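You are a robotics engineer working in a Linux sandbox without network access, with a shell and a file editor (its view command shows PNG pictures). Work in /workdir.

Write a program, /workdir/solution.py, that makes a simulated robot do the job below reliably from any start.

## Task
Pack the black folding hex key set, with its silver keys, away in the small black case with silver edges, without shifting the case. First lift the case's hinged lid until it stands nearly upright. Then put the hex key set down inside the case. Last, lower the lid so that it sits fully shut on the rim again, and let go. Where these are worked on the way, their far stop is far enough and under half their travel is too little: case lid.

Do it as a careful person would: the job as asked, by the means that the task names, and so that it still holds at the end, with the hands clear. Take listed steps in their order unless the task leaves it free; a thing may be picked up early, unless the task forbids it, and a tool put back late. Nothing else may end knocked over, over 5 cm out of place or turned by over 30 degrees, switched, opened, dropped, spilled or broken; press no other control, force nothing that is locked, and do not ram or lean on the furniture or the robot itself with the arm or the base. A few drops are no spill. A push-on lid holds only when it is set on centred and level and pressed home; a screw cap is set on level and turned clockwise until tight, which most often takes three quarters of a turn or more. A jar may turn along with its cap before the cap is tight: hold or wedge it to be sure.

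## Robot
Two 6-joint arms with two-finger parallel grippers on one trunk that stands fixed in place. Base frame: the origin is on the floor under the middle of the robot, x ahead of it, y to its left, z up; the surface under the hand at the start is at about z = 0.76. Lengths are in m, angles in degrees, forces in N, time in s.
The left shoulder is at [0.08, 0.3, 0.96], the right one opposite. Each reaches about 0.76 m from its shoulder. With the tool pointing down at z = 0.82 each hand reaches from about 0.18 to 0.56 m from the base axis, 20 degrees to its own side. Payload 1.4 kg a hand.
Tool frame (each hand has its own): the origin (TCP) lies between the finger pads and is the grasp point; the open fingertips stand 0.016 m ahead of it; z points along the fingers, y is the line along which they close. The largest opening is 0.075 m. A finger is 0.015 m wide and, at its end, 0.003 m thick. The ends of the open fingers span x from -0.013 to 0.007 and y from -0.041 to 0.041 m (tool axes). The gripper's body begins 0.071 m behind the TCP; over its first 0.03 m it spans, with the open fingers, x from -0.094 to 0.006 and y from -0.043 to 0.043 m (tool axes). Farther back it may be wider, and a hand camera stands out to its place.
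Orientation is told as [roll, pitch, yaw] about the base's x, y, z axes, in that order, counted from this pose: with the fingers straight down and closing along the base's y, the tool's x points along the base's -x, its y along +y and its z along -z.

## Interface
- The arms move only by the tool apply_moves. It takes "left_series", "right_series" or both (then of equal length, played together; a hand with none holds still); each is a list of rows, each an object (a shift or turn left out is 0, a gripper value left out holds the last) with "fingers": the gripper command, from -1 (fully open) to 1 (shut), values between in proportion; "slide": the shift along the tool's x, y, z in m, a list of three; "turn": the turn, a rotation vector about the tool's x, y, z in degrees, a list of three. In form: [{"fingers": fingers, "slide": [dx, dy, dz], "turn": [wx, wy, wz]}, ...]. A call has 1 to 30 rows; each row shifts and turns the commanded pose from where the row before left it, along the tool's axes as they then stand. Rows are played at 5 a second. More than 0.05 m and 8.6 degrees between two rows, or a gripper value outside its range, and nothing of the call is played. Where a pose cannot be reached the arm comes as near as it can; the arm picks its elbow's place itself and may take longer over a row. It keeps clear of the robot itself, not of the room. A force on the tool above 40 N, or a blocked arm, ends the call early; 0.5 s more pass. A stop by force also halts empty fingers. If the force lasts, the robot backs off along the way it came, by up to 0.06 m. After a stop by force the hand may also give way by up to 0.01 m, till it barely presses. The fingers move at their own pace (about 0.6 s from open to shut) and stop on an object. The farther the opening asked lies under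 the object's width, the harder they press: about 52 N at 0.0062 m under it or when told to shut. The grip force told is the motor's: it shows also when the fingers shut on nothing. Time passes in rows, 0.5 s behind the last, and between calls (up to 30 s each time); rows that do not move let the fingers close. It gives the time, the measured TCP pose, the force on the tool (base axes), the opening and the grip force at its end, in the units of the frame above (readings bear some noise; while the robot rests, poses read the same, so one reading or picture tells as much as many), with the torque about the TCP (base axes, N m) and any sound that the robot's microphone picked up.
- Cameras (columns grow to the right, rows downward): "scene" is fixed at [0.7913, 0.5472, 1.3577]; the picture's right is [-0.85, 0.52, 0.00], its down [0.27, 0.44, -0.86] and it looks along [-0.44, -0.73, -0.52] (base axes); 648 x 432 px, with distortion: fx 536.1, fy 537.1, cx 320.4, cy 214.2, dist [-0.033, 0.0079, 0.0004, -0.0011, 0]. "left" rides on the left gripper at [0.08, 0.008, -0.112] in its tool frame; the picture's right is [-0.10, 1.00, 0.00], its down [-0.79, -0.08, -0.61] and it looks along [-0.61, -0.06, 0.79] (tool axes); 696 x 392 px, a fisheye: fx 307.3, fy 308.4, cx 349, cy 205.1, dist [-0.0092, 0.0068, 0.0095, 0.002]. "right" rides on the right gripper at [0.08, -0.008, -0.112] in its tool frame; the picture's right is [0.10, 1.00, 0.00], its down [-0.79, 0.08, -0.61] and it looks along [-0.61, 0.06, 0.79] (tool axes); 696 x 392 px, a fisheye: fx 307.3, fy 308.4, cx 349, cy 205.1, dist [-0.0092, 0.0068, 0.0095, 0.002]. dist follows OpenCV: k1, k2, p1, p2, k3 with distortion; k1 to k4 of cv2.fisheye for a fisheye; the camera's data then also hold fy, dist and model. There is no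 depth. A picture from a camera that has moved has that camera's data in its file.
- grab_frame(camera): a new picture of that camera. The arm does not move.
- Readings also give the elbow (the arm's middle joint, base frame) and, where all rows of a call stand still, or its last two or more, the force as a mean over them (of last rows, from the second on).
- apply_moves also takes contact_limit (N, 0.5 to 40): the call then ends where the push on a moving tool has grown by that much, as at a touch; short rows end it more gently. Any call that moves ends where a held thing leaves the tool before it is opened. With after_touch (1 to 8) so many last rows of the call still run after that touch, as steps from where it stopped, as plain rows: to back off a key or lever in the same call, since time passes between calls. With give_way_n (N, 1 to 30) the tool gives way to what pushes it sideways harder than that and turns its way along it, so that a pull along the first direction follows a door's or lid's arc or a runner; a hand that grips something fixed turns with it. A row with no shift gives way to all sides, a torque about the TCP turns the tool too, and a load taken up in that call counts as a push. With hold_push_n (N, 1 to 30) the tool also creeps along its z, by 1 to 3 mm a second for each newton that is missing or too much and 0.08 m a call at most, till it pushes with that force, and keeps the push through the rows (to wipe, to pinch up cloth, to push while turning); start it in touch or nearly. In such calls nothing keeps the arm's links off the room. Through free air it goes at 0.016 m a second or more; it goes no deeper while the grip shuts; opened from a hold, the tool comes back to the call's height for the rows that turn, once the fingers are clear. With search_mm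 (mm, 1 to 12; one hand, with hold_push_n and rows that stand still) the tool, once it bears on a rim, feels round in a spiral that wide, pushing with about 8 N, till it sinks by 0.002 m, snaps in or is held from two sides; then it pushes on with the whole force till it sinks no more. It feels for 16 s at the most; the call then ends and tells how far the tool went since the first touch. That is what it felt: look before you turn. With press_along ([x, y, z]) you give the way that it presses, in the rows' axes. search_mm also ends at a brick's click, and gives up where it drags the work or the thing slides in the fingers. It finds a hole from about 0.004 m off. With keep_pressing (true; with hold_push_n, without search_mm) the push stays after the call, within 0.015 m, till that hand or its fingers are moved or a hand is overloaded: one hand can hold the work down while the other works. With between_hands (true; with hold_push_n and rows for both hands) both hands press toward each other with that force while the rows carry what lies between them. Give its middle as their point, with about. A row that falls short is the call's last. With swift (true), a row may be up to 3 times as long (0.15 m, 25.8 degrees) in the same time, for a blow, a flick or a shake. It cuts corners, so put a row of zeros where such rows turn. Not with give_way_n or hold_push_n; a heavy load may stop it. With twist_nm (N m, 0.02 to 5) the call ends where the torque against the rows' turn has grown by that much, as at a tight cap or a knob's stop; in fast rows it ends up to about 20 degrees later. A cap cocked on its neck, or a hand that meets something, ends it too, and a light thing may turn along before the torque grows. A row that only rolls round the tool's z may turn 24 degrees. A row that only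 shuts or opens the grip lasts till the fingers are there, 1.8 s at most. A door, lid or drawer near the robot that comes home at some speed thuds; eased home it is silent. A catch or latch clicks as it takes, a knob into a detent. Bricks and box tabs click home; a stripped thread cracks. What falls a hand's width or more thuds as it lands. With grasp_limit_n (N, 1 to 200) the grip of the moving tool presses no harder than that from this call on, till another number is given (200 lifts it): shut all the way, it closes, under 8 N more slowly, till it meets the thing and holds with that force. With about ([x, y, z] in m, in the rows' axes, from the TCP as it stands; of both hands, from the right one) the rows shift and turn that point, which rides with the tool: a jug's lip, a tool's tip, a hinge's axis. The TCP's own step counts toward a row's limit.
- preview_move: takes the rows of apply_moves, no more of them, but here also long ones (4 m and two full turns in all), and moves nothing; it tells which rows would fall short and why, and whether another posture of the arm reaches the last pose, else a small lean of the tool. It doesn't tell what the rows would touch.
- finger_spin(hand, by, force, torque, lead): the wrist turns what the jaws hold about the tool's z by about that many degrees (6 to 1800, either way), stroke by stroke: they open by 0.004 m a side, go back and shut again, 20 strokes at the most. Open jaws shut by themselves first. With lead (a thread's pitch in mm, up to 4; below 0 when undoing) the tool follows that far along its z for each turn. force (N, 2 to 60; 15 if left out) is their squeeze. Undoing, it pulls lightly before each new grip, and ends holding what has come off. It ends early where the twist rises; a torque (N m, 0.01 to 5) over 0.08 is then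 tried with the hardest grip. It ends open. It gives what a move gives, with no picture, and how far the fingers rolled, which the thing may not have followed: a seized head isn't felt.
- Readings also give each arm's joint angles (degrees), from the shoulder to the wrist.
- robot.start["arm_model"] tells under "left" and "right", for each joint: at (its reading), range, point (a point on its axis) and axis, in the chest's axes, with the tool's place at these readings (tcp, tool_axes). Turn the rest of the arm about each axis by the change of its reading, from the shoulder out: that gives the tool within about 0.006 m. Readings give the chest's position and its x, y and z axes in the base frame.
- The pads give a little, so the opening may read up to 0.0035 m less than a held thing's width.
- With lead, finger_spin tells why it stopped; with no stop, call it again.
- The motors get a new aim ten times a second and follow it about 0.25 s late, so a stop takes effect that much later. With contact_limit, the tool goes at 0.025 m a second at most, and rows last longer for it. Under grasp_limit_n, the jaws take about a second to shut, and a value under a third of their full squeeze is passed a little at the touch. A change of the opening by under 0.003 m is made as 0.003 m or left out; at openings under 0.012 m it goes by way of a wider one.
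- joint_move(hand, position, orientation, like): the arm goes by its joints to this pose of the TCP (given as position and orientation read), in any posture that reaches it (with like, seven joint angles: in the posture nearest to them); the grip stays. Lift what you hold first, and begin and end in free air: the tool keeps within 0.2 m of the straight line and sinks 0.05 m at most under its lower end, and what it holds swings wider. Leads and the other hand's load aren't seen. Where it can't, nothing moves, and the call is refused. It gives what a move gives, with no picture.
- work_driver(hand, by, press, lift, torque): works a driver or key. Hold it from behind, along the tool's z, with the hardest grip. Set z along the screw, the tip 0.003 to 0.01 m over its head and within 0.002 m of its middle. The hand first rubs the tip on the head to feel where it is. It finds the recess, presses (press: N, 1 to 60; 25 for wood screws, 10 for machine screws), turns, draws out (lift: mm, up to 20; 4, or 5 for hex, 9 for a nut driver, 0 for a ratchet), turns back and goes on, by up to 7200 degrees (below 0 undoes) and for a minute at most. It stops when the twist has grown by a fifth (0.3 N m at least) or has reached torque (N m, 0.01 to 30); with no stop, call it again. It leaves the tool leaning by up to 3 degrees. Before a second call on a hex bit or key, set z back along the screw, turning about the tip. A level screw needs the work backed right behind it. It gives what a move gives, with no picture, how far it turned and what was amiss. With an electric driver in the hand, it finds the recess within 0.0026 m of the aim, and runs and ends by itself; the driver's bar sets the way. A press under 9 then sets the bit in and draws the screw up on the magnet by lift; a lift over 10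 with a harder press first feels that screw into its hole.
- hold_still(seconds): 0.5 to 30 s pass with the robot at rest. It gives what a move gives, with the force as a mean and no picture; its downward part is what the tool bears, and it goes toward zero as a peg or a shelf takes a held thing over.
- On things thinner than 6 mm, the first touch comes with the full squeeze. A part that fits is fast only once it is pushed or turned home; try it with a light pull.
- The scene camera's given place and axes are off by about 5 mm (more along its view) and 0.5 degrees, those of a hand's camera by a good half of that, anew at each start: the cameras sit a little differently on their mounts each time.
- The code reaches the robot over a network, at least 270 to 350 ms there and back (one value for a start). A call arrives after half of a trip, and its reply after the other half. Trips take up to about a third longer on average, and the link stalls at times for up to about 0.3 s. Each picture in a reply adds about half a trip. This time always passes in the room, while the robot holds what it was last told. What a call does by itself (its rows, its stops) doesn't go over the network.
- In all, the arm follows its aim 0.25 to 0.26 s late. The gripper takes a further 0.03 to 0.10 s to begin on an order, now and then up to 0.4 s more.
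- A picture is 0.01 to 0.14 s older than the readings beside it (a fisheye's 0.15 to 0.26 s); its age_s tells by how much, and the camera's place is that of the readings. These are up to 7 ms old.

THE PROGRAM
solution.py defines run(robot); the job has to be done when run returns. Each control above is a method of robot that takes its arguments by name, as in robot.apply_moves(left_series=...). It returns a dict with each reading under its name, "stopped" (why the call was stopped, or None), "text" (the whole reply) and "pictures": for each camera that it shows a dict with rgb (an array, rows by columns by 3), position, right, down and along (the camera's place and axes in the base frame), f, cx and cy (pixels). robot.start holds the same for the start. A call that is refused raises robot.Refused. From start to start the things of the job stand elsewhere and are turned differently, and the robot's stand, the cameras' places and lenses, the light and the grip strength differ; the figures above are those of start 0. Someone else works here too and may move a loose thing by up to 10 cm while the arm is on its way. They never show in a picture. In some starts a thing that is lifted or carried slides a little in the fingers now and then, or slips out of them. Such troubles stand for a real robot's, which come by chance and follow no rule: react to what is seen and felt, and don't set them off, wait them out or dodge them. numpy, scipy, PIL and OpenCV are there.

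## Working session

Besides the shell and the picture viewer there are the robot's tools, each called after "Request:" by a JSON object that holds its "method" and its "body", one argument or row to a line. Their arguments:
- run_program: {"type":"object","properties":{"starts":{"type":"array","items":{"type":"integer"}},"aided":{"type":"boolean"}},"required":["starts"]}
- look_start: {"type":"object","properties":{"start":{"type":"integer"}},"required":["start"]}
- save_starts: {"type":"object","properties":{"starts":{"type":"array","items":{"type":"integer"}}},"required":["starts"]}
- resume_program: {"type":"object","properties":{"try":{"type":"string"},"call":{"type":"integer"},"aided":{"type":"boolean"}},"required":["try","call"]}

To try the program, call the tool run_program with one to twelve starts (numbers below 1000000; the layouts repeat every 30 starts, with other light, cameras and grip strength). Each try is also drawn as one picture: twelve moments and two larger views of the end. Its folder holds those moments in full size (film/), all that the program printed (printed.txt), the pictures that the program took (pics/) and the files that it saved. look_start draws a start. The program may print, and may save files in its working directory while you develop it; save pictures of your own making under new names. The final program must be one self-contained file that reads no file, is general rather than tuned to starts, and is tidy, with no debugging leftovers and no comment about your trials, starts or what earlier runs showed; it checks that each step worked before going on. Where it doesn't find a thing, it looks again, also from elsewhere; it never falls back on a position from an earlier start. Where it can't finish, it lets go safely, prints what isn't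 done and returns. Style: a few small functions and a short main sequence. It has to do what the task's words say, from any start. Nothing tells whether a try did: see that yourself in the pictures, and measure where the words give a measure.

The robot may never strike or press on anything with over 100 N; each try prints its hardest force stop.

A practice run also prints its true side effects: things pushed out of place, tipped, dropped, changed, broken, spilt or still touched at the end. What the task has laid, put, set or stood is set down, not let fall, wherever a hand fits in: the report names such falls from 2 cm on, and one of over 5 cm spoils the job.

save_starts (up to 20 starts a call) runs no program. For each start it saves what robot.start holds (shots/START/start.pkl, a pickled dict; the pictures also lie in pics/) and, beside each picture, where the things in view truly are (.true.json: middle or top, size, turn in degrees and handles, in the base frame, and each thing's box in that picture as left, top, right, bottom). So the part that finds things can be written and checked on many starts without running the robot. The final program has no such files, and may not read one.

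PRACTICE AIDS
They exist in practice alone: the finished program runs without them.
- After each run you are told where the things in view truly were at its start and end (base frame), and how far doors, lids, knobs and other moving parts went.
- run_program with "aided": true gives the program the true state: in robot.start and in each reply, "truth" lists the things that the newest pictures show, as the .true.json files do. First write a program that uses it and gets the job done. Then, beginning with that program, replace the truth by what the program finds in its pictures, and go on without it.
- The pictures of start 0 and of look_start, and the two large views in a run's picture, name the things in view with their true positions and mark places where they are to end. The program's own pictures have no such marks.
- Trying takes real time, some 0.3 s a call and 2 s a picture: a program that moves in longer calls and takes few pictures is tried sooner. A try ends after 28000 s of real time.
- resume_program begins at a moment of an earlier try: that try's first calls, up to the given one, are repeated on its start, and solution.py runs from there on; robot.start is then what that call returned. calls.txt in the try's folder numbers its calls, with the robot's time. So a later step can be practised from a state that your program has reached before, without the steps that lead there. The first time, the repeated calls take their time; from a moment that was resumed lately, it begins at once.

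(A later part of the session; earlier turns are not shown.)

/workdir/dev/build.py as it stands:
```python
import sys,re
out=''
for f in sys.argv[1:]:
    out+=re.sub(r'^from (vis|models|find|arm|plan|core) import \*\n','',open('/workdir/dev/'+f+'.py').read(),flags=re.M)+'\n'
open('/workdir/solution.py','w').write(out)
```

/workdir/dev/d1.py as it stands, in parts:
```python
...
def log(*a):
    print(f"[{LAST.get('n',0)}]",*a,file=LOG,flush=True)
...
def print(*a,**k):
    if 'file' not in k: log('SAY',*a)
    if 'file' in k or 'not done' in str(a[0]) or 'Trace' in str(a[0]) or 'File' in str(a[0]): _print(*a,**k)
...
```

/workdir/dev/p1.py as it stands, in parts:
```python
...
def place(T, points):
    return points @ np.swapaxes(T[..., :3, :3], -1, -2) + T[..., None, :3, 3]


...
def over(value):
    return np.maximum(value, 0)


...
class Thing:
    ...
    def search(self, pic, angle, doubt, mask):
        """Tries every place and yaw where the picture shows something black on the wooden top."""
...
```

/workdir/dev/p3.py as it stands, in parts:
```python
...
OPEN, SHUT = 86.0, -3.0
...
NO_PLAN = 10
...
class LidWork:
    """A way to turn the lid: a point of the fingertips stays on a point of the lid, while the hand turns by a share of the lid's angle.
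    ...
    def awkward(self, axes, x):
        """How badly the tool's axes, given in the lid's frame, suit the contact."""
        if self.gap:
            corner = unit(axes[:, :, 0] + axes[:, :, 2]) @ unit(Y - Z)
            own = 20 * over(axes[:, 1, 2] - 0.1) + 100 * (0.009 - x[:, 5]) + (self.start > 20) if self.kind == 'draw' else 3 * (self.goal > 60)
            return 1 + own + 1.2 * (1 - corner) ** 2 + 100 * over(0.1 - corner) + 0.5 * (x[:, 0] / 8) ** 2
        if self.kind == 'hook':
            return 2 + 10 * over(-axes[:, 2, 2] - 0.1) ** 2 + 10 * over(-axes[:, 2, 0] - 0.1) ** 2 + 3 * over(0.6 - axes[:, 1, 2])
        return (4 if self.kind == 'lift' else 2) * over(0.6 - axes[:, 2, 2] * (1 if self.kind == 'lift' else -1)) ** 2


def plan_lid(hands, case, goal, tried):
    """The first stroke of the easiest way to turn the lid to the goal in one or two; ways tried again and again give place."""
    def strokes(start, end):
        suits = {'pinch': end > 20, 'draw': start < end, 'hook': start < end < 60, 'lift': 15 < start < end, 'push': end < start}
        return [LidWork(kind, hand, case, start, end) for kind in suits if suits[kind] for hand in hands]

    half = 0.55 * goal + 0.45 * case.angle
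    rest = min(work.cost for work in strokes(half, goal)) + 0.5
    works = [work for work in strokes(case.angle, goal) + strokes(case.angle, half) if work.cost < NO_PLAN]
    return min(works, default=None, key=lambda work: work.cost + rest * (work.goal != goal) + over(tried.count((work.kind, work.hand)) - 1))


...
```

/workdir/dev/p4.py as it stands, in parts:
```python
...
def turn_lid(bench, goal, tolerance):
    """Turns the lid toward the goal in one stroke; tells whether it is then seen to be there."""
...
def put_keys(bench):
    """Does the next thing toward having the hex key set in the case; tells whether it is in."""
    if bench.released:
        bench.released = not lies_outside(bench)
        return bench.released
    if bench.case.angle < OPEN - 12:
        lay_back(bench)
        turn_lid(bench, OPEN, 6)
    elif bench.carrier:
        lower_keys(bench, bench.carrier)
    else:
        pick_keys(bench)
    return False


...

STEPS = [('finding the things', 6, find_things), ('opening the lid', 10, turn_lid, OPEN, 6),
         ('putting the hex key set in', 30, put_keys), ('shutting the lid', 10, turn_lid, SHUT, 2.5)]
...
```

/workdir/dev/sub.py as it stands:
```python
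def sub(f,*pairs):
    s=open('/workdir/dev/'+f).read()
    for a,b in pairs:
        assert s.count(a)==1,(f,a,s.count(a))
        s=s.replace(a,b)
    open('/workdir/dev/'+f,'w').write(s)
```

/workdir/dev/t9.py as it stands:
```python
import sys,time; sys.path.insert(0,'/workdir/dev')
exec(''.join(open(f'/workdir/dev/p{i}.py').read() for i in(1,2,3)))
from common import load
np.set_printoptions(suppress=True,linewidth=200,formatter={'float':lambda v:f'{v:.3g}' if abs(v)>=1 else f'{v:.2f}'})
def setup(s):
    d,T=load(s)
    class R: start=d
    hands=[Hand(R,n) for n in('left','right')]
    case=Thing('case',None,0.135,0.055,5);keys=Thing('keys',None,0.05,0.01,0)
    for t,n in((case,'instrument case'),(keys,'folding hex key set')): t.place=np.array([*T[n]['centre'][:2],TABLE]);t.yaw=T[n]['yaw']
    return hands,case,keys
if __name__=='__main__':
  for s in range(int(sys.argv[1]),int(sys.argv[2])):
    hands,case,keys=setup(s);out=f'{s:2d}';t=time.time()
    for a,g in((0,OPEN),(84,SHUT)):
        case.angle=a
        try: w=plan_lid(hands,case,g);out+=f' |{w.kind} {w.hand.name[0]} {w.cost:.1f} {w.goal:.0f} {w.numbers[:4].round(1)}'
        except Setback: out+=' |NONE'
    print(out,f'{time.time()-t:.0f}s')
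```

```bash
cd /workdir && cat dev/sl.py; cat > dev/t55.py <<'E'
import glob,re,numpy as np,sys
rows=[]
for f in sorted(glob.glob('runs/0*/log.txt')):
    if int(f[5:8])<int(sys.argv[1]): continue
    L=open(f).read().split('\n');cur=None;st=None
    def close():
        if cur and cur['st'] and cur['touched']: rows.append(cur)
    for l in L:
        m=re.search(r'lid (-?\d+) case \[([^\]]*)\] y(-?\d+)',l)
        p=re.search(r'\] plan (\w+) (\w+) ([\d.]+) ([-\d.]+) \[([^\]]*)\]',l)
        if p or 'pickplan' in l:
            close();cur=None
        if p: cur=dict(run=f[5:-8],kind=p[1],cost=float(p[3]),goal=float(p[4]),x=np.array(p[5].split(),float),st=[],touched=False,say='')
        if m and cur: cur['st'].append([float(m[1]),*map(float,m[2].split()),float(m[3])])
        if cur and '  move' in l: cur['n']=cur.get('n',0)+1;cur['touched']=cur['n']>=4
        if cur and 'SAY' in l: cur['say']+=l.split(':')[-1][:14]
    close()
for kind in sys.argv[2:]:
  print(kind)
  R=[r for r in rows if r['kind']==kind]
  for r in sorted(R,key=lambda r:r['x'][1]):
    s=np.array(r['st']);d=np.diff(s,axis=0);d=d[np.hypot(d[:,1],d[:,2])<25].sum(0)
    print(f"{r['run'][:3]}_{r['run'][9:]:>3} c{r['cost']:.1f} h{r['x'][0]:.0f} p{r['x'][1]:.0f} s{r['x'][3]:.1f} {s[0,0]:.0f}>{s[-1,0]:.0f}/{r['goal']:.0f} d{np.hypot(d[1],d[2]):.0f} y{d[4]:.0f} z{s[:,3].max():.0f}",end=' | ')
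  print()
E
python3 dev/t55.py 22 pinch draw hook
```

```text
# stroke summary of a log
import sys,re,numpy as np
for f in sys.argv[1:]:
    print('==',f);L=open(f+'/log.txt').read().split('\n');cur=None;rows=[]
    def st(l):
        m=re.search(r'lid (\S+) case \[(.*?)\] y(\S+)',l)
        return m and (float(m[1]),np.array(m[2].split(),float),float(m[3]))
    def flush():
        global cur
        if cur and cur['s']:
            s=cur['s'];a,b=s[0],s[-1]
            print(f" {cur['n']} {cur['p']} {a[0]:.0f}->{b[0]:.0f} d{(b[1]-a[1])[:2].round()} y{b[2]-a[2]:.0f} z{max(x[1][2] for x in s):.0f}",' '.join(cur['e']))
        cur=None
    for l in L:
        m=re.match(r'\[(\d+)\] plan (\w+) (\w)\w+ (\S+) (\S+) \[(.*)\]',l)
        if m:
            if cur and len(cur['s'])>2: flush()
            v=m[6].split();cur=dict(n=m[1],p=f"{m[2]} {m[3]} p{float(v[1]):.0f} s{v[3]} g{float(m[5]):.0f}",s=[],e=[])
        elif re.match(r'\[\d+\] (CYCLE|end|Trace|search hex|pickplan)',l):
            flush()
            if 'CYCLE' in l: print(l[:30])
            elif 'end' in l or 'Trace' in l: print(l[:200])
        elif cur:
            s=st(l)
            if s: cur['s'].append(s)
            if 'SAY' in l: cur['e'].append('['+re.sub(r'stopped in row \d+ \(\w+ hand\): |; the comm.*','',l.split(': ',1)[1])[:40]+']')
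    flush()
pinch
023_  8 c4.7 h-4 p-83 s-0.0 -0>75/86 d11 y-4 z0 | 023_  8 c4.6 h-4 p-82 s-0.0 -0>62/86 d5 y0 z0 | 022_  8 c4.4 h-4 p-80 s-0.1 -0>46/47 d3 y1 z0 | 022_  8 c3.2 h-2 p-78 s-0.0 43>34/86 d8 y-2 z7 | 022_  8 c3.1 h-0 p-78 s-0.0 47>47/86 d0 y0 z0 | 022_  8 c3.1 h-0 p-77 s-0.0 46>52/86 d1 y0 z0 | 022_  8 c5.4 h-2 p-70 s0.6 34>28/86 d6 y-2 z0 | 022_  8 c5.3 h-1 p-69 s0.6 27>23/86 d1 y0 z0 | 022_  8 c5.5 h-1 p-68 s0.5 22>77/86 d7 y-3 z0 | 022_ 25 c3.0 h0 p-64 s0.0 47>42/86 d4 y0 z5 | 022_ 25 c3.0 h0 p-64 s0.0 48>83/86 d1 y1 z0 | 022_ 25 c3.0 h0 p-64 s0.0 44>56/86 d1 y-1 z0 | 022_ 25 c1.9 h1 p-60 s0.0 -0>44/47 d4 y-1 z0 | 023_ 25 c2.1 h2 p-60 s0.2 -0>78/86 d5 y-2 z0 | 023_ 25 c1.9 h1 p-58 s0.3 -0>77/86 d5 y0 z0 | 023_ 25 c1.8 h0 p-55 s0.3 -0>70/86 d5 y-2 z0 | 023_ 20 c1.8 h1 p-55 s0.3 -0>84/86 d4 y-1 z2 | 023_ 20 c1.8 h0 p-54 s0.3 -0>84/86 d5 y-2 z1 | 023_ 20 c1.8 h0 p-54 s0.3 -0>84/86 d5 y0 z1 | 023_ 25 c1.8 h0 p-54 s0.3 -0>71/86 d4 y-1 z0 | 023_ 20 c1.8 h0 p-52 s0.3 -0>81/86 d12 y-2 z1 | 022_ 25 c3.4 h0 p-36 s1.0 40>85/86 d5 y1 z0 | 022_ 25 c3.4 h0 p-35 s1.0 43>78/86 d13 y-1 z0 | 022_ 25 c3.4 h-0 p-31 s1.0 45>84/86 d4 y1 z0 | 027_ 61 c1.5 h0 p-23 s0.0 -0>47/47 d2 y0 z0 | 030_ 89 c1.5 h0 p-22 s0.0 -0>46/47 d2 y-1 z0 | 028_ 65 c1.5 h0 p-21 s0.0 -0>50/47 d3 y0 z0 | 032_106 c1.6 h0 p47 s-0.0 -0>28/47 d1 y1 z0 | 029_ 76 c1.6 h0 p47 s0.0 -0>44/47 d1 y0 z0 | 029_ 67 c1.6 h0 p50 s-0.3 -0>26/47 d1 y0 z0 | 029_ 74 c1.6 h-0 p50 s-0.0 -0>45/47 d1 y0 z0 | 029_ 81 c1.6 h0 p50 s-0.0 -0>43/47 d1 y-1 z0 | 030_ 82 c1.6 h0 p50 s0.0 -0>46/47 d1 y-1 z0 | 029_ 73 c1.6 h-0 p51 s-0.0 -0>45/47 d0 y0 z0 | 030_ 73 c1.6 h-0 p51 s0.0 -0>23/47 d1 y0 z0 | 027_ 72 c1.6 h0 p51 s-0.0 -0>47/47 d1 y0 z0 | 027_ 64 c1.5 h-0 p60 s0.0 -0>45/47 d1 y0 z0 | 026_ 85 c1.6 h-0 p60 s0.0 -0>-0/47 d2 y-1 z0 |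 026_ 85 c1.6 h0 p60 s-0.2 -0>-0/47 d0 y0 z0 | 026_ 85 c1.6 h0 p60 s-0.3 -0>-0/47 d0 y0 z0 | 026_ 85 c1.6 h0 p60 s-0.2 -0>-0/47 d1 y0 z0 | 026_ 85 c1.6 h-0 p60 s0.0 -0>-0/47 d2 y-2 z0 | 025_ 17 c1.5 h-0 p60 s-0.0 -0>42/47 d1 y0 z0 | 026_ 63 c1.6 h0 p60 s-0.0 -0>50/47 d2 y2 z0 | 026_ 77 c1.5 h-0 p60 s-0.0 -0>45/47 d1 y-1 z1 | 027_ 77 c1.5 h-0 p60 s-0.0 -0>30/47 d1 y-1 z0 | 028_ 66 c1.5 h0 p60 s0.0 -0>44/47 d1 y1 z0 | 026_ 85 c1.5 h-0 p60 s0.0 -0>-0/47 d2 y-1 z0 | 028_ 60 c1.5 h-0 p60 s-0.1 -0>23/47 d1 y-1 z0 | 032_101 c3.5 h6 p60 s-0.3 -0>-0/47 d9 y-6 z0 | 025_ 17 c1.5 h-0 p60 s0.0 -0>44/47 d1 y0 z1 | 025_ 17 c1.5 h-0 p60 s0.0 -0>44/47 d0 y0 z0 | 032_101 c3.7 h6 p61 s-0.3 -0>-0/47 d6 y-5 z0 | 026_ 71 c2.1 h2 p65 s-0.3 -0>-0/47 d0 y-1 z0 | 027_ 77 c1.8 h-0 p70 s-0.0 88>26/33 d1 y0 z0 | 025_ 17 c2.2 h-0 p74 s-0.1 88>27/38 d1 y0 z0 | 025_ 17 c2.2 h-0 p74 s-0.1 88>32/38 d1 y-1 z0 | 025_ 17 c2.2 h-0 p74 s-0.1 87>21/38 d0 y-1 z0 | 026_ 77 c2.2 h-0 p75 s-0.1 88>88/37 d0 y0 z0 | 026_ 77 c2.3 h-0 p75 s-0.1 88>34/38 d0 y-1 z0 | 
draw
025_ 38 c5.4 h-6 p-84 s-0.0 -0>77/86 d9 y-5 z0 | 026_ 68 c4.5 h-4 p-82 s-0.0 -0>64/86 d6 y0 z0 | 025_ 38 c4.3 h-3 p-81 s-0.0 -0>75/86 d7 y-2 z0 | 025_ 38 c3.0 h-0 p-80 s-0.0 75>82/86 d1 y0 z3 | 025_ 55 c3.1 h-0 p-80 s-0.0 75>81/86 d3 y0 z2 | 025_ 55 c3.1 h0 p-80 s-0.0 79>82/86 d1 y1 z0 | 025_ 55 c3.1 h-0 p-80 s0.0 77>82/86 d1 y-1 z0 | 027_ 85 c3.1 h0 p-80 s0.0 80>83/86 d1 y1 z0 | 026_ 68 c3.0 h-0 p-80 s0.0 64>79/86 d4 y-2 z0 | 025_ 23 c3.0 h0 p-75 s0.1 47>45/86 d5 y0 z6 | 026_ 83 c3.3 h1 p-74 s0.1 -0>64/86 d5 y-2 z1 | 026_ 83 c3.0 h2 p-71 s0.1 -0>-0/86 d0 y0 z0 | 025_ 23 c2.7 h1 p-68 s0.1 -0>47/86 d3 y-2 z0 | 025_ 23 c2.7 h1 p-68 s0.1 -0>71/86 d7 y-2 z0 | 025_ 23 c2.6 h1 p-67 s0.2 -0>-0/86 d0 y0 z0 | 025_ 23 c2.5 h1 p-65 s0.2 -0>74/86 d3 y-1 z0 | 025_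 55 c2.3 h1 p-65 s0.2 -0>77/86 d1 y0 z0 | 027_ 85 c2.4 h2 p-63 s0.2 -0>80/86 d3 y-2 z0 | 027_ 88 c2.3 h1 p-63 s0.2 -0>65/86 d8 y-1 z0 | 028_ 88 c2.3 h1 p-63 s0.2 -0>59/86 d7 y-1 z0 | 028_ 58 c2.2 h1 p-62 s0.3 -0>51/86 d4 y-2 z0 | 028_ 62 c2.5 h5 p-62 s0.2 -0>78/86 d4 y0 z0 | 026_ 80 c2.1 h-1 p-61 s0.2 -0>57/86 d4 y-3 z0 | 025_ 55 c2.0 h1 p-60 s0.2 -0>75/86 d2 y0 z0 | 025_ 55 c2.0 h1 p-60 s0.2 -0>79/86 d3 y1 z0 | 030_ 58 c3.1 h3 p-59 s0.2 -0>55/86 d5 y-1 z0 | 029_ 62 c3.0 h5 p-57 s0.3 -0>65/86 d2 y0 z0 | 029_ 79 c2.3 h-0 p-55 s0.3 -0>75/86 d3 y1 z0 | 030_ 87 c2.1 h0 p-52 s0.3 -0>71/86 d4 y-1 z0 | 027_ 70 c1.7 h0 p-46 s0.4 -0>74/86 d4 y-2 z1 | 029_ 78 c2.0 h-0 p-45 s0.4 -0>78/86 d6 y-1 z0 | 025_ 26 c1.7 h-0 p-44 s0.4 -0>73/86 d2 y0 z0 | 025_ 26 c1.7 h-0 p-44 s0.4 -0>71/86 d2 y0 z0 | 025_ 26 c1.7 h-0 p-44 s0.4 -0>77/86 d2 y0 z0 | 026_ 69 c1.7 h0 p-43 s0.4 -0>77/86 d8 y0 z0 | 027_ 69 c1.7 h0 p-43 s0.4 -0>72/86 d6 y-2 z1 | 026_ 86 c1.8 h0 p-43 s0.4 -0>74/86 d3 y-1 z0 | 032_100 c2.1 h0 p-43 s0.4 -0>76/86 d4 y-1 z0 | 
hook
026_ 85 c3.3 h9 p12 s-0.1 -0>-0/47 d1 y-2 z0 | 026_ 85 c3.3 h-1 p12 s-0.0 -0>-0/47 d4 y-2 z0 | 026_ 71 c3.3 h3 p12 s0.0 -0>40/47 d2 y-1 z0 | 026_ 75 c3.4 h-31 p13 s0.0 -0>47/47 d0 y-1 z0 | 030_ 84 c4.2 h-19 p17 s0.0 -0>47/47 d2 y-2 z0 | 032_101 c4.2 h2 p17 s-0.1 -0>46/47 d3 y-2 z0 | 
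```

```bash
cd /workdir && cat > dev/t56.py <<'E'
exec(open('dev/t55.py').read().split('for kind in')[0])
for r in rows:
    if r['kind']=='draw' and r['st'][0][0]<5 and r['st'][-1][0]>20:
        s=np.array(r['st']);s[:,1:]-=s[0,1:]
        out=[]
        for a in (0.5,10,20,30,40,50,60,70,99):
            k=np.nonzero(s[:,0]<=a)[0][-1];out.append(f"{s[k,1]:3.0f},{s[k,2]:2.0f}")
        print(f"{r['run'][:3]}_{r['run'][9:]:>3} p{r['x'][1]:.0f}",' '.join(out),f"{s[-1,0]:.0f}")
E
python3 dev/t56.py 25
```

```text
025_ 23 p-68  -1,-0  -2, 3  -2, 3  -2, 3  -2, 2  -2, 2  -2, 2  -2, 2  -2, 2 47
025_ 23 p-68   1,-0  -1, 6  -2, 6  -2, 6  -2, 6  -2, 6  -2, 6  -3, 6  -3, 6 71
025_ 23 p-65  -1,-0  -1, 4  -1, 4  -2, 3  -2, 3  -2, 3  -2, 3  -2, 3  -2, 3 74
025_ 26 p-44   0, 0   0, 0  -0, 1   1, 1   1, 1   1, 1   1, 1   1, 1  -1, 2 77
025_ 26 p-44   1, 0  -0, 1  -1, 2  -1, 2  -1, 2  -1, 2   0, 2   0, 2   0, 2 73
025_ 26 p-44  -1,-0  -0, 1   1, 1   2, 2   2, 2   2, 2   2, 2   0, 2   0, 2 71
025_ 38 p-84  -1,-1   2, 5   2, 5   2, 3   2, 4   2, 4   3, 6   3, 7   3, 8 77
025_ 38 p-81  92, 7  94,11  94,11  94,11  94,11  94,11  94,11  94,12  95,13 75
025_ 55 p-65   0, 0  -1, 2  -1, 1   0, 0   0,-1   0,-1   0, 0   0, 0  -0, 1 77
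025_ 55 p-60   0, 0  -1, 2  -1, 1  -1, 1  -1, 1  -1, 1  -1, 1  -1, 2  -1, 2 75
025_ 55 p-60   1, 0  -1, 2   0, 2   1, 1   1, 1   1, 1   1, 2   1, 2   1, 3 79
026_ 68 p-82   0, 0   4, 5   4, 4   4, 2   4, 2   4, 2   4, 3   4, 4   4, 4 64
026_ 69 p-43   0, 0  -1, 2  -2, 2  -2, 2  -2, 2  -2, 2  -2, 2  -3, 4  -4, 7 77
026_ 80 p-61  -1,-0  -1, 3  -1, 3  -1, 3  -1, 3  -1, 3  -3, 3  -3, 3  -3, 3 57
026_ 83 p-74   0, 0  -1, 4  -1, 4  -1, 4  -1, 4  -1, 4  -1, 4  -2, 4  -2, 4 64
026_ 86 p-43  -0, 1   0, 3   0, 3   0, 2   0, 2   0, 2   0, 2   0, 3   0, 3 74
027_ 69 p-43   0, 0  -1, 2  -2, 2  -2, 3  -2, 3  -2, 2  -2, 3  -2, 5  -2, 6 72
027_ 70 p-46   0, 0  -1, 2  -1, 3  -1, 3  -1, 3  -1, 3  -1, 3  -1, 4  -1, 4 74
027_ 85 p-63   1, 0  -1, 3  -1, 2  -0, 2  -0, 2  -0, 2  -0, 2  -0, 3  -0, 3 80
027_ 88 p-63   0, 0  -3, 2  -4, 3  -5, 2  -4, 1  -6, 1  -7, 1  -7, 2  -7, 2 65
028_ 58 p-62   0, 0  -2, 3  -2, 3  -3, 2  -3, 2  -3, 2  -3, 2  -3, 2  -3, 2 51
028_ 62 p-62   1,-0   0, 1  -1, 2  -1, 2  -1, 2  -1, 2  -1, 2  -1, 2  -1, 4 78
028_ 88 p-63   0, 0  -4, 3  -6, 4  -6, 2  -7, 1  -7, 1  -7, 1  -7, 1  -7, 1 59
029_ 62 p-57   0, 0  -1, 2  -1, 2  -1, 2  -1, 1   1, 1   1, 1   1, 2   1, 2 65
029_ 78 p-45   0, 0   1, 4   1, 4   1, 4   2, 4   2, 4   3, 4   3, 4   3, 5 78
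029_ 79 p-55   0, 0  -0, 1  -1, 0  -1, 0  -1,-0  -1,-0  -1,-0  -2, 0  -3, 1 75
030_ 58 p-59   0, 0  -3, 2  -4, 3  -4, 2  -5, 2  -5, 2  -5, 2  -5, 2  -5, 2 55
030_ 87 p-52   0, 0   1, 4   2, 4   3, 3   3, 3   3, 3   3, 3   2, 4   2, 4 71
032_100 p-43   0, 0  -1, 2  -2, 2  -2, 2  -2, 2  -2, 2  -2, 2  -2, 4  -1, 4 76
```

```bash
cd /workdir && cat dev/t44.py; python3 - <<'E'
import glob,re,numpy as np
R=[]
for f in sorted(glob.glob('runs/0*/log.txt')):
    if int(f[5:8])<27: continue
    for l in open(f):
        m=re.search(r'case 12 q([\d.]+) .* a(-?[\d.]+) lid (-?\d+)',l)
        if m and float(m[1])>0.47: R.append((float(m[3]),float(m[2])-float(m[3])))
R=np.array(R)
for a,b in((-1,3),(3,40),(40,60),(60,80),(80,90)):
    e=R[(R[:,0]>=a)&(R[:,0]<b),1];print(a,b,len(e),np.percentile(e,[0,5,50,95,100]).round(1))
E
```

```text
from t9 import *
def low(w):
    o=[]
    for a,away in [(w.start,0.04),(w.start,0),(over(w.goal),0),(over(w.goal),0.035),((w.start+over(w.goal))/2,0)]:
        T=w.pose(over(a),away);q=w.hand.joints(T);wr=0.96+UPPER*np.cos(np.radians(q[1]))+FORE*np.cos(np.radians(q[1]+q[2]))
        o.append([place(T,hand_points(w.gap))[:,2].min(),wr-0.035])
    return (np.min(o,0)*1e3).round().astype(int)
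for s in range(int(sys.argv[1]),int(sys.argv[2])):
    hands,case,keys=setup(s);o=[]
    for a,goal in((0,OPEN),(47,OPEN),(72,OPEN),(88,SHUT)):
        case.angle=a;w=plan_lid(hands,case,goal,[])
        o.append('none' if w is None else f"{w.kind[:4]} {w.hand.name[0]} {w.cost:.1f} g{w.goal:.0f} p{w.numbers[1]:.0f} {low(w).min()}".ljust(30))
    print(f'{s:2}',*o,flush=True)
-1 3 68 [-1.3 -0.6  0.   0.5  2.7]
3 40 7 [-1.3 -1.   0.1  1.7  2.1]
40 60 29 [-1.9 -1.3  0.3  2.3  2.9]
60 80 10 [-2.7 -2.3 -0.4  0.4  0.7]
80 90 93 [-11.5  -2.2  -0.2   1.2   1.8]
```

```bash
cd /workdir/dev && export OMP_NUM_THREADS=1 OPENBLAS_NUM_THREADS=1 && cat t9.py | head -30; python3 - <<'E'
from sub import sub
sub('p3.py',("""            own = 20 * over(axes[:, 1, 2] - 0.1) + 100 * (0.009 - x[:, 5]) + (self.start > 20) if self.kind == 'draw' else 3 * (self.goal > 60)
            return 1 + own + 1.2 * (1 - corner) ** 2 + 100 * over(0.1 - corner) + 0.5 * (x[:, 0] / 8) ** 2
""","""            own = 20 * over(axes[:, 1, 2] - 0.1) + 100 * (0.009 - x[:, 5]) + (self.start > 20) if self.kind == 'draw' else (x[:, 0] / 3) ** 2
            return 1 + own + 3 * (self.goal > 60) + 1.2 * (1 - corner) ** 2 + 100 * over(0.1 - corner) + 0.5 * (x[:, 0] / 8) ** 2
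"""))
E
cd .. && python3 dev/build.py p1 p2 p3 p4 d1 && cd dev && (python3 t44.py 0 15 > /tmp/a.txt & python3 t44.py 15 30 > /tmp/b.txt; wait; cat /tmp/a.txt /tmp/b.txt | sed 's/  */ /g')
```

```text
import sys,time; sys.path.insert(0,'/workdir/dev')
exec(''.join(open(f'/workdir/dev/p{i}.py').read() for i in(1,2,3)))
from common import load
np.set_printoptions(suppress=True,linewidth=200,formatter={'float':lambda v:f'{v:.3g}' if abs(v)>=1 else f'{v:.2f}'})
def setup(s):
    d,T=load(s)
    class R: start=d
    hands=[Hand(R,n) for n in('left','right')]
    case=Thing('case',None,0.135,0.055,5);keys=Thing('keys',None,0.05,0.01,0)
    for t,n in((case,'instrument case'),(keys,'folding hex key set')): t.place=np.array([*T[n]['centre'][:2],TABLE]);t.yaw=T[n]['yaw']
    return hands,case,keys
if __name__=='__main__':
  for s in range(int(sys.argv[1]),int(sys.argv[2])):
    hands,case,keys=setup(s);out=f'{s:2d}';t=time.time()
    for a,g in((0,OPEN),(84,SHUT)):
        case.angle=a
        try: w=plan_lid(hands,case,g);out+=f' |{w.kind} {w.hand.name[0]} {w.cost:.1f} {w.goal:.0f} {w.numbers[:4].round(1)}'
        except Setback: out+=' |NONE'
    print(out,f'{time.time()-t:.0f}s')
 0 pinc l 1.6 g47 p50 865 lift l 0.0 g86 p11 865 lift l 0.0 g86 p14 880 push r 0.3 g-3 p25 859 
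 1 pinc r 1.5 g47 p-23 867 lift l 0.2 g86 p10 865 lift l 0.1 g86 p4 866 push r 0.0 g-3 p57 868 
 2 draw r 2.9 g47 p-57 843 lift r 0.9 g86 p7 859 lift r 0.3 g86 p4 865 push l 0.0 g-3 p37 869 
 3 pinc r 1.6 g47 p50 865 lift l 0.0 g86 p11 865 lift r 0.0 g86 p23 879 pinc r 1.7 g38 p48 911 
 4 pinc l 1.6 g47 p50 865 lift l 0.0 g86 p11 865 lift l 0.0 g86 p11 875 push r 0.6 g-3 p17 859 
 5 pinc r 1.5 g47 p-21 867 lift r 0.4 g86 p15 872 lift r 0.1 g86 p34 885 push l 0.0 g-3 p50 868 
 6 pinc l 1.6 g47 p50 865 lift l 0.0 g86 p11 866 lift l 0.0 g86 p26 895 push r 0.2 g-3 p31 866 
 7 pinc r 1.6 g47 p50 865 lift r 0.0 g86 p12 865 lift r 0.0 g86 p23 897 push l 1.3 g-3 p13 848 
 8 draw l 8.2 g47 p-84 783 draw l 8.2 g86 p-76 848 draw r 8.0 g86 p-79 849 push l 0.0 g-3 p30 868 
 9 draw r 6.6 g86 p-41 849 lift r 4.7 g86 p-0 840 lift r 1.8 g86 p10 867 push r 0.0 g-3 p36 869 
10 draw r 6.6 g86 p-48 849 lift r 5.2 g86 p5 831 lift r 2.0 g86 p10 863 push r 0.0 g-3 p37 866 
11 pinc l 3.9 g47 p63 833 lift l 0.0 g86 p10 865 lift l 0.0 g86 p12 879 push r 0.5 g-3 p17 865 
12 pinc l 1.6 g47 p50 865 lift l 0.0 g86 p13 867 lift l 0.0 g86 p30 884 push r 0.2 g-3 p46 869 
13 pinc r 1.6 g47 p50 865 lift r 0.0 g86 p11 865 lift r 0.0 g86 p9 873 push l 0.1 g-3 p31 868 
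14 pinc l 1.6 g47 p50 865 lift r 0.0 g86 p10 865 lift r 0.0 g86 p7 871 push l 2.1 g-3 p27 842 
15 hook l 4.2 g47 p17 840 lift l 0.2 g86 p10 865 lift l 0.1 g86 p6 869 push l 0.2 g-3 p19 867 
16 pinc r 1.6 g47 p47 867 lift l 0.2 g86 p11 865 lift r 0.0 g86 p37 894 push l 0.2 g-3 p33 865 
17 pinc l 1.6 g47 p50 865 lift l 0.0 g86 p11 865 lift l 0.0 g86 p15 881 pinc l 2.5 g38 p74 863 
18 draw l 1.7 g47 p-42 860 lift r 1.4 g86 p6 858 lift r 0.8 g86 p14 863 push l 0.0 g-3 p54 869 
19 draw l 2.5 g47 p-58 842 lift r 0.3 g86 p10 865 lift r 0.1 g86 p21 866 push l 0.0 g-3 p44 868 
20 draw l 6.9 g86 p-56 844 lift r 6.2 g86 p-4 798 lift r 2.1 g86 p4 865 push l 0.0 g-3 p44 869 
21 pinc l 1.6 g47 p50 865 lift l 0.0 g86 p11 865 lift l 0.0 g86 p33 898 push r 0.1 g-3 p44 869 
22 pinc l 1.6 g47 p50 865 lift l 0.0 g86 p12 865 lift l 0.0 g86 p30 898 push r 0.1 g-3 p51 869 
23 draw l 5.6 g47 p-71 809 draw l 8.0 g86 p-68 849 lift r 6.0 g86 p5 810 push l 0.0 g-3 p29 868 
24 hook l 4.2 g47 p17 840 lift l 0.2 g86 p10 865 lift l 0.0 g86 p4 865 push r 0.0 g-3 p33 866 
25 draw r 7.9 g86 p-60 836 draw l 8.0 g86 p-69 849 draw l 8.1 g86 p-77 849 push l 0.0 g-3 p41 869 
26 draw r 1.8 g47 p-37 859 lift l 0.2 g86 p10 865 lift l 0.0 g86 p7 870 push r 0.0 g-3 p38 868 
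27 draw r 2.0 g47 p-52 856 lift l 0.6 g86 p9 863 lift l 0.2 g86 p3 865 push r 0.0 g-3 p45 869 
28 draw l 3.4 g47 p-60 835 lift r 0.9 g86 p6 859 lift r 0.3 g86 p5 867 push l 0.0 g-3 p38 869 
29 pinc r 1.5 g47 p-22 867 lift r 0.9 g86 p15 870 lift r 0.3 g86 p27 873 push l 0.0 g-3 p50 869 
```

```bash
cd /workdir/dev && export OMP_NUM_THREADS=1 OPENBLAS_NUM_THREADS=1 && python3 - <<'E'
from sub import sub
sub('p3.py',("""if self.kind == 'draw' else (x[:, 0] / 3) ** 2
            return 1 + own + 3 * (self.goal > 60) + 1.2""","""if self.kind == 'draw' else 3 * (self.goal > 60) + (x[:, 0] / 3) ** 2
            return 1 + own + 1.2"""))
E
cat > t57.py <<'E'
from t9 import *
for s in map(int,sys.argv[1:]):
    hands,case,keys=setup(s);o=[]
    for kind,a,g in(('draw',0,47),('draw',0,67),('draw',0,86),('lift',47,86),('lift',65,86),('lift',75,86),('draw',65,86),('pinch',0,47),('hook',0,47)):
        case.angle=a;w=min((LidWork(kind,h,case,a,g) for h in hands),key=lambda w:w.cost);o.append(f'{kind[0]}{a}-{g} {w.cost:.1f}')
    print(s,*o,sep=' | ',flush=True)
E
python3 t57.py 2 8 9 10 11 18 19 > /tmp/a.txt & python3 t57.py 20 23 25 26 27 28 15 24; wait; cat /tmp/a.txt
```

```text
20 | d0-47 2.4 | d0-67 2.4 | d0-86 2.4 | l47-86 4.7 | l65-86 2.3 | l75-86 1.9 | d65-86 3.5 | p0-47 95.1 | h0-47 11.8
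23 | d0-47 5.6 | d0-67 5.5 | d0-86 5.6 | l47-86 10.0 | l65-86 6.5 | l75-86 5.9 | d65-86 3.5 | p0-47 168.3 | h0-47 19.2
25 | d0-47 3.4 | d0-67 3.4 | d0-86 3.4 | l47-86 14.6 | l65-86 10.0 | l75-86 8.6 | d65-86 3.5 | p0-47 117.1 | h0-47 21.2
26 | d0-47 1.8 | d0-67 1.8 | d0-86 2.2 | l47-86 0.2 | l65-86 0.0 | l75-86 0.0 | d65-86 3.7 | p0-47 2.3 | h0-47 4.2
27 | d0-47 2.0 | d0-67 2.0 | d0-86 2.1 | l47-86 0.6 | l65-86 0.2 | l75-86 0.2 | d65-86 3.5 | p0-47 69.4 | h0-47 5.7
28 | d0-47 3.4 | d0-67 3.5 | d0-86 3.5 | l47-86 0.9 | l65-86 0.4 | l75-86 0.3 | d65-86 3.5 | p0-47 117.8 | h0-47 5.1
15 | d0-47 139.6 | d0-67 137.7 | d0-86 136.0 | l47-86 0.2 | l65-86 0.1 | l75-86 0.1 | d65-86 97.1 | p0-47 252.9 | h0-47 4.2
24 | d0-47 37.6 | d0-67 37.5 | d0-86 36.9 | l47-86 0.2 | l65-86 0.1 | l75-86 0.0 | d65-86 4.8 | p0-47 60.5 | h0-47 4.2
2 | d0-47 2.9 | d0-67 2.9 | d0-86 3.0 | l47-86 0.9 | l65-86 0.4 | l75-86 0.3 | d65-86 3.5 | p0-47 85.3 | h0-47 5.4
8 | d0-47 8.2 | d0-67 8.0 | d0-86 8.0 | l47-86 20.5 | l65-86 19.1 | l75-86 15.2 | d65-86 3.5 | p0-47 231.5 | h0-47 29.9
9 | d0-47 1.7 | d0-67 1.8 | d0-86 2.1 | l47-86 4.6 | l65-86 2.5 | l75-86 2.2 | d65-86 3.5 | p0-47 28.7 | h0-47 7.3
10 | d0-47 1.8 | d0-67 1.8 | d0-86 2.1 | l47-86 4.8 | l65-86 2.2 | l75-86 2.3 | d65-86 3.5 | p0-47 33.3 | h0-47 7.3
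11 | d0-47 646.1 | d0-67 637.3 | d0-86 632.7 | l47-86 0.0 | l65-86 0.0 | l75-86 0.0 | d65-86 791.7 | p0-47 3.9 | h0-47 4.1
18 | d0-47 1.7 | d0-67 1.8 | d0-86 2.1 | l47-86 1.4 | l65-86 0.9 | l75-86 0.6 | d65-86 3.5 | p0-47 13.5 | h0-47 5.9
19 | d0-47 2.5 | d0-67 2.5 | d0-86 2.6 | l47-86 0.3 | l65-86 0.2 | l75-86 0.1 | d65-86 3.5 | p0-47 98.7 | h0-47 4.3
```

```bash
cd /workdir/dev && export OMP_NUM_THREADS=1 OPENBLAS_NUM_THREADS=1 && python3 - <<'E'
from sub import sub
sub('p3.py',("""    \"\"\"The first stroke of the easiest way to turn the lid to the goal in one or two; ways tried again and again give place.\"\"\"
""","""    \"\"\"The first stroke of the easiest way to turn the lid to the goal in one or two.

    Drawing it all the way would drag the case a little, and ways that were tried again and again give place.
    \"\"\"
"""),("""    half = 0.55 * goal + 0.45 * case.angle
    rest = min(work.cost for work in strokes(half, goal)) + 0.5
    works = [work for work in strokes(case.angle, goal) + strokes(case.angle, half) if work.cost < NO_PLAN]
    return min(works, default=None, key=lambda work: work.cost + rest * (work.goal != goal) + over(tried.count((work.kind, work.hand)) - 1))
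""","""    extra = {work: 3.5 * (work.kind == 'draw' and goal - case.angle > 70) for work in strokes(case.angle, goal)}
    for midway in case.angle + np.array([0.55, 0.75]) * (goal - case.angle):
        extra |= dict.fromkeys(strokes(case.angle, midway), 0.5 + min(work.cost for work in strokes(midway, goal)))
    works = [work for work in extra if work.cost < NO_PLAN]
    return min(works, default=None, key=lambda work: work.cost + extra[work] + over(tried.count((work.kind, work.hand)) - 1))
"""),("return 2 + 10 * over(-axes[:, 2, 2] - 0.1)","return 1.6 + 10 * over(-axes[:, 2, 2] - 0.1)"))
sub('p4.py',("turn_lid, OPEN, 6)","turn_lid, OPEN, 5)"),("turn_lid(bench, OPEN, 6)","turn_lid(bench, OPEN, 5)"))
E
python3 --version; cd .. && python3 dev/build.py p1 p2 p3 p4 d1 && cd dev && time (python3 t44.py 0 15 > /tmp/a.txt & python3 t44.py 15 30 > /tmp/b.txt; wait; cat /tmp/a.txt /tmp/b.txt | sed 's/  */ /g' | awk '{print $1,$2,$3,$4,$5,"|",$8,$10,$11,"|",$14,$16,$17,"|",$20,$22,$23}')
```

```text
Python 3.13.15
0 pinc l 1.6 g47 | lift 0.0 g86 | lift 0.0 g86 | push 0.4 g-3
1 pinc r 1.5 g47 | lift 0.2 g86 | lift 0.1 g86 | push 0.0 g-3
2 draw r 2.9 g64 | lift 0.9 g86 | lift 0.4 g86 | push 0.0 g-3
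3 pinc r 1.6 g47 | lift 0.0 g86 | lift 0.0 g86 | pinc 1.7 g38
4 pinc l 1.6 g47 | lift 0.0 g86 | lift 0.0 g86 | push 0.6 g-3
5 pinc r 1.5 g47 | lift 0.4 g86 | lift 0.1 g86 | push 0.0 g-3
6 pinc l 1.6 g47 | lift 0.0 g86 | lift 0.0 g86 | push 0.2 g-3
7 pinc r 1.6 g47 | lift 0.0 g86 | lift 0.0 g86 | push 1.3 g-3
8 draw l 8.0 g86 | draw 3.7 g86 | draw 3.5 g86 | push 0.0 g-3
9 draw r 1.8 g64 | draw 3.6 g86 | lift 1.8 g86 | push 0.0 g-3
10 draw r 1.8 g64 | draw 3.5 g86 | lift 1.8 g86 | push 0.0 g-3
11 hook l 3.5 g47 | lift 0.0 g86 | lift 0.0 g86 | push 0.5 g-3
12 pinc l 1.6 g47 | lift 0.0 g86 | lift 0.0 g86 | push 0.2 g-3
13 pinc r 1.6 g47 | lift 0.0 g86 | lift 0.0 g86 | push 0.1 g-3
14 pinc l 1.6 g47 | lift 0.0 g86 | lift 0.0 g86 | push 2.1 g-3
15 hook l 3.6 g47 | lift 0.2 g86 | lift 0.1 g86 | push 0.2 g-3
16 pinc r 1.6 g47 | lift 0.2 g86 | lift 0.0 g86 | push 0.2 g-3
17 pinc l 1.6 g47 | lift 0.0 g86 | lift 0.0 g86 | pinc 2.5 g38
18 draw l 1.8 g64 | lift 1.4 g86 | lift 0.7 g86 | push 0.0 g-3
19 draw l 2.5 g64 | lift 0.3 g86 | lift 0.2 g86 | push 0.0 g-3
20 draw l 2.4 g64 | draw 3.5 g86 | lift 2.1 g86 | push 0.0 g-3
21 pinc l 1.6 g47 | lift 0.0 g86 | lift 0.0 g86 | push 0.1 g-3
22 pinc l 1.6 g47 | lift 0.0 g86 | lift 0.0 g86 | push 0.1 g-3
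23 draw l 5.6 g86 | draw 3.5 g86 | draw 3.5 g86 | push 0.0 g-3
24 hook l 3.6 g47 | lift 0.2 g86 | lift 0.0 g86 | push 0.0 g-3
25 draw r 3.4 g86 | draw 3.5 g86 | draw 3.6 g86 | push 0.0 g-3
26 draw r 1.8 g64 | lift 0.2 g86 | lift 0.0 g86 | push 0.0 g-3
27 draw r 2.0 g64 | lift 0.6 g86 | lift 0.2 g86 | push 0.0 g-3
28 draw l 3.3 g64 | lift 0.9 g86 | lift 0.3 g86 | push 0.0 g-3
29 pinc r 1.5 g47 | lift 0.9 g86 | lift 0.3 g86 | push 0.0 g-3
real	3m11.339s
user	6m20.228s
sys	0m0.175s
```

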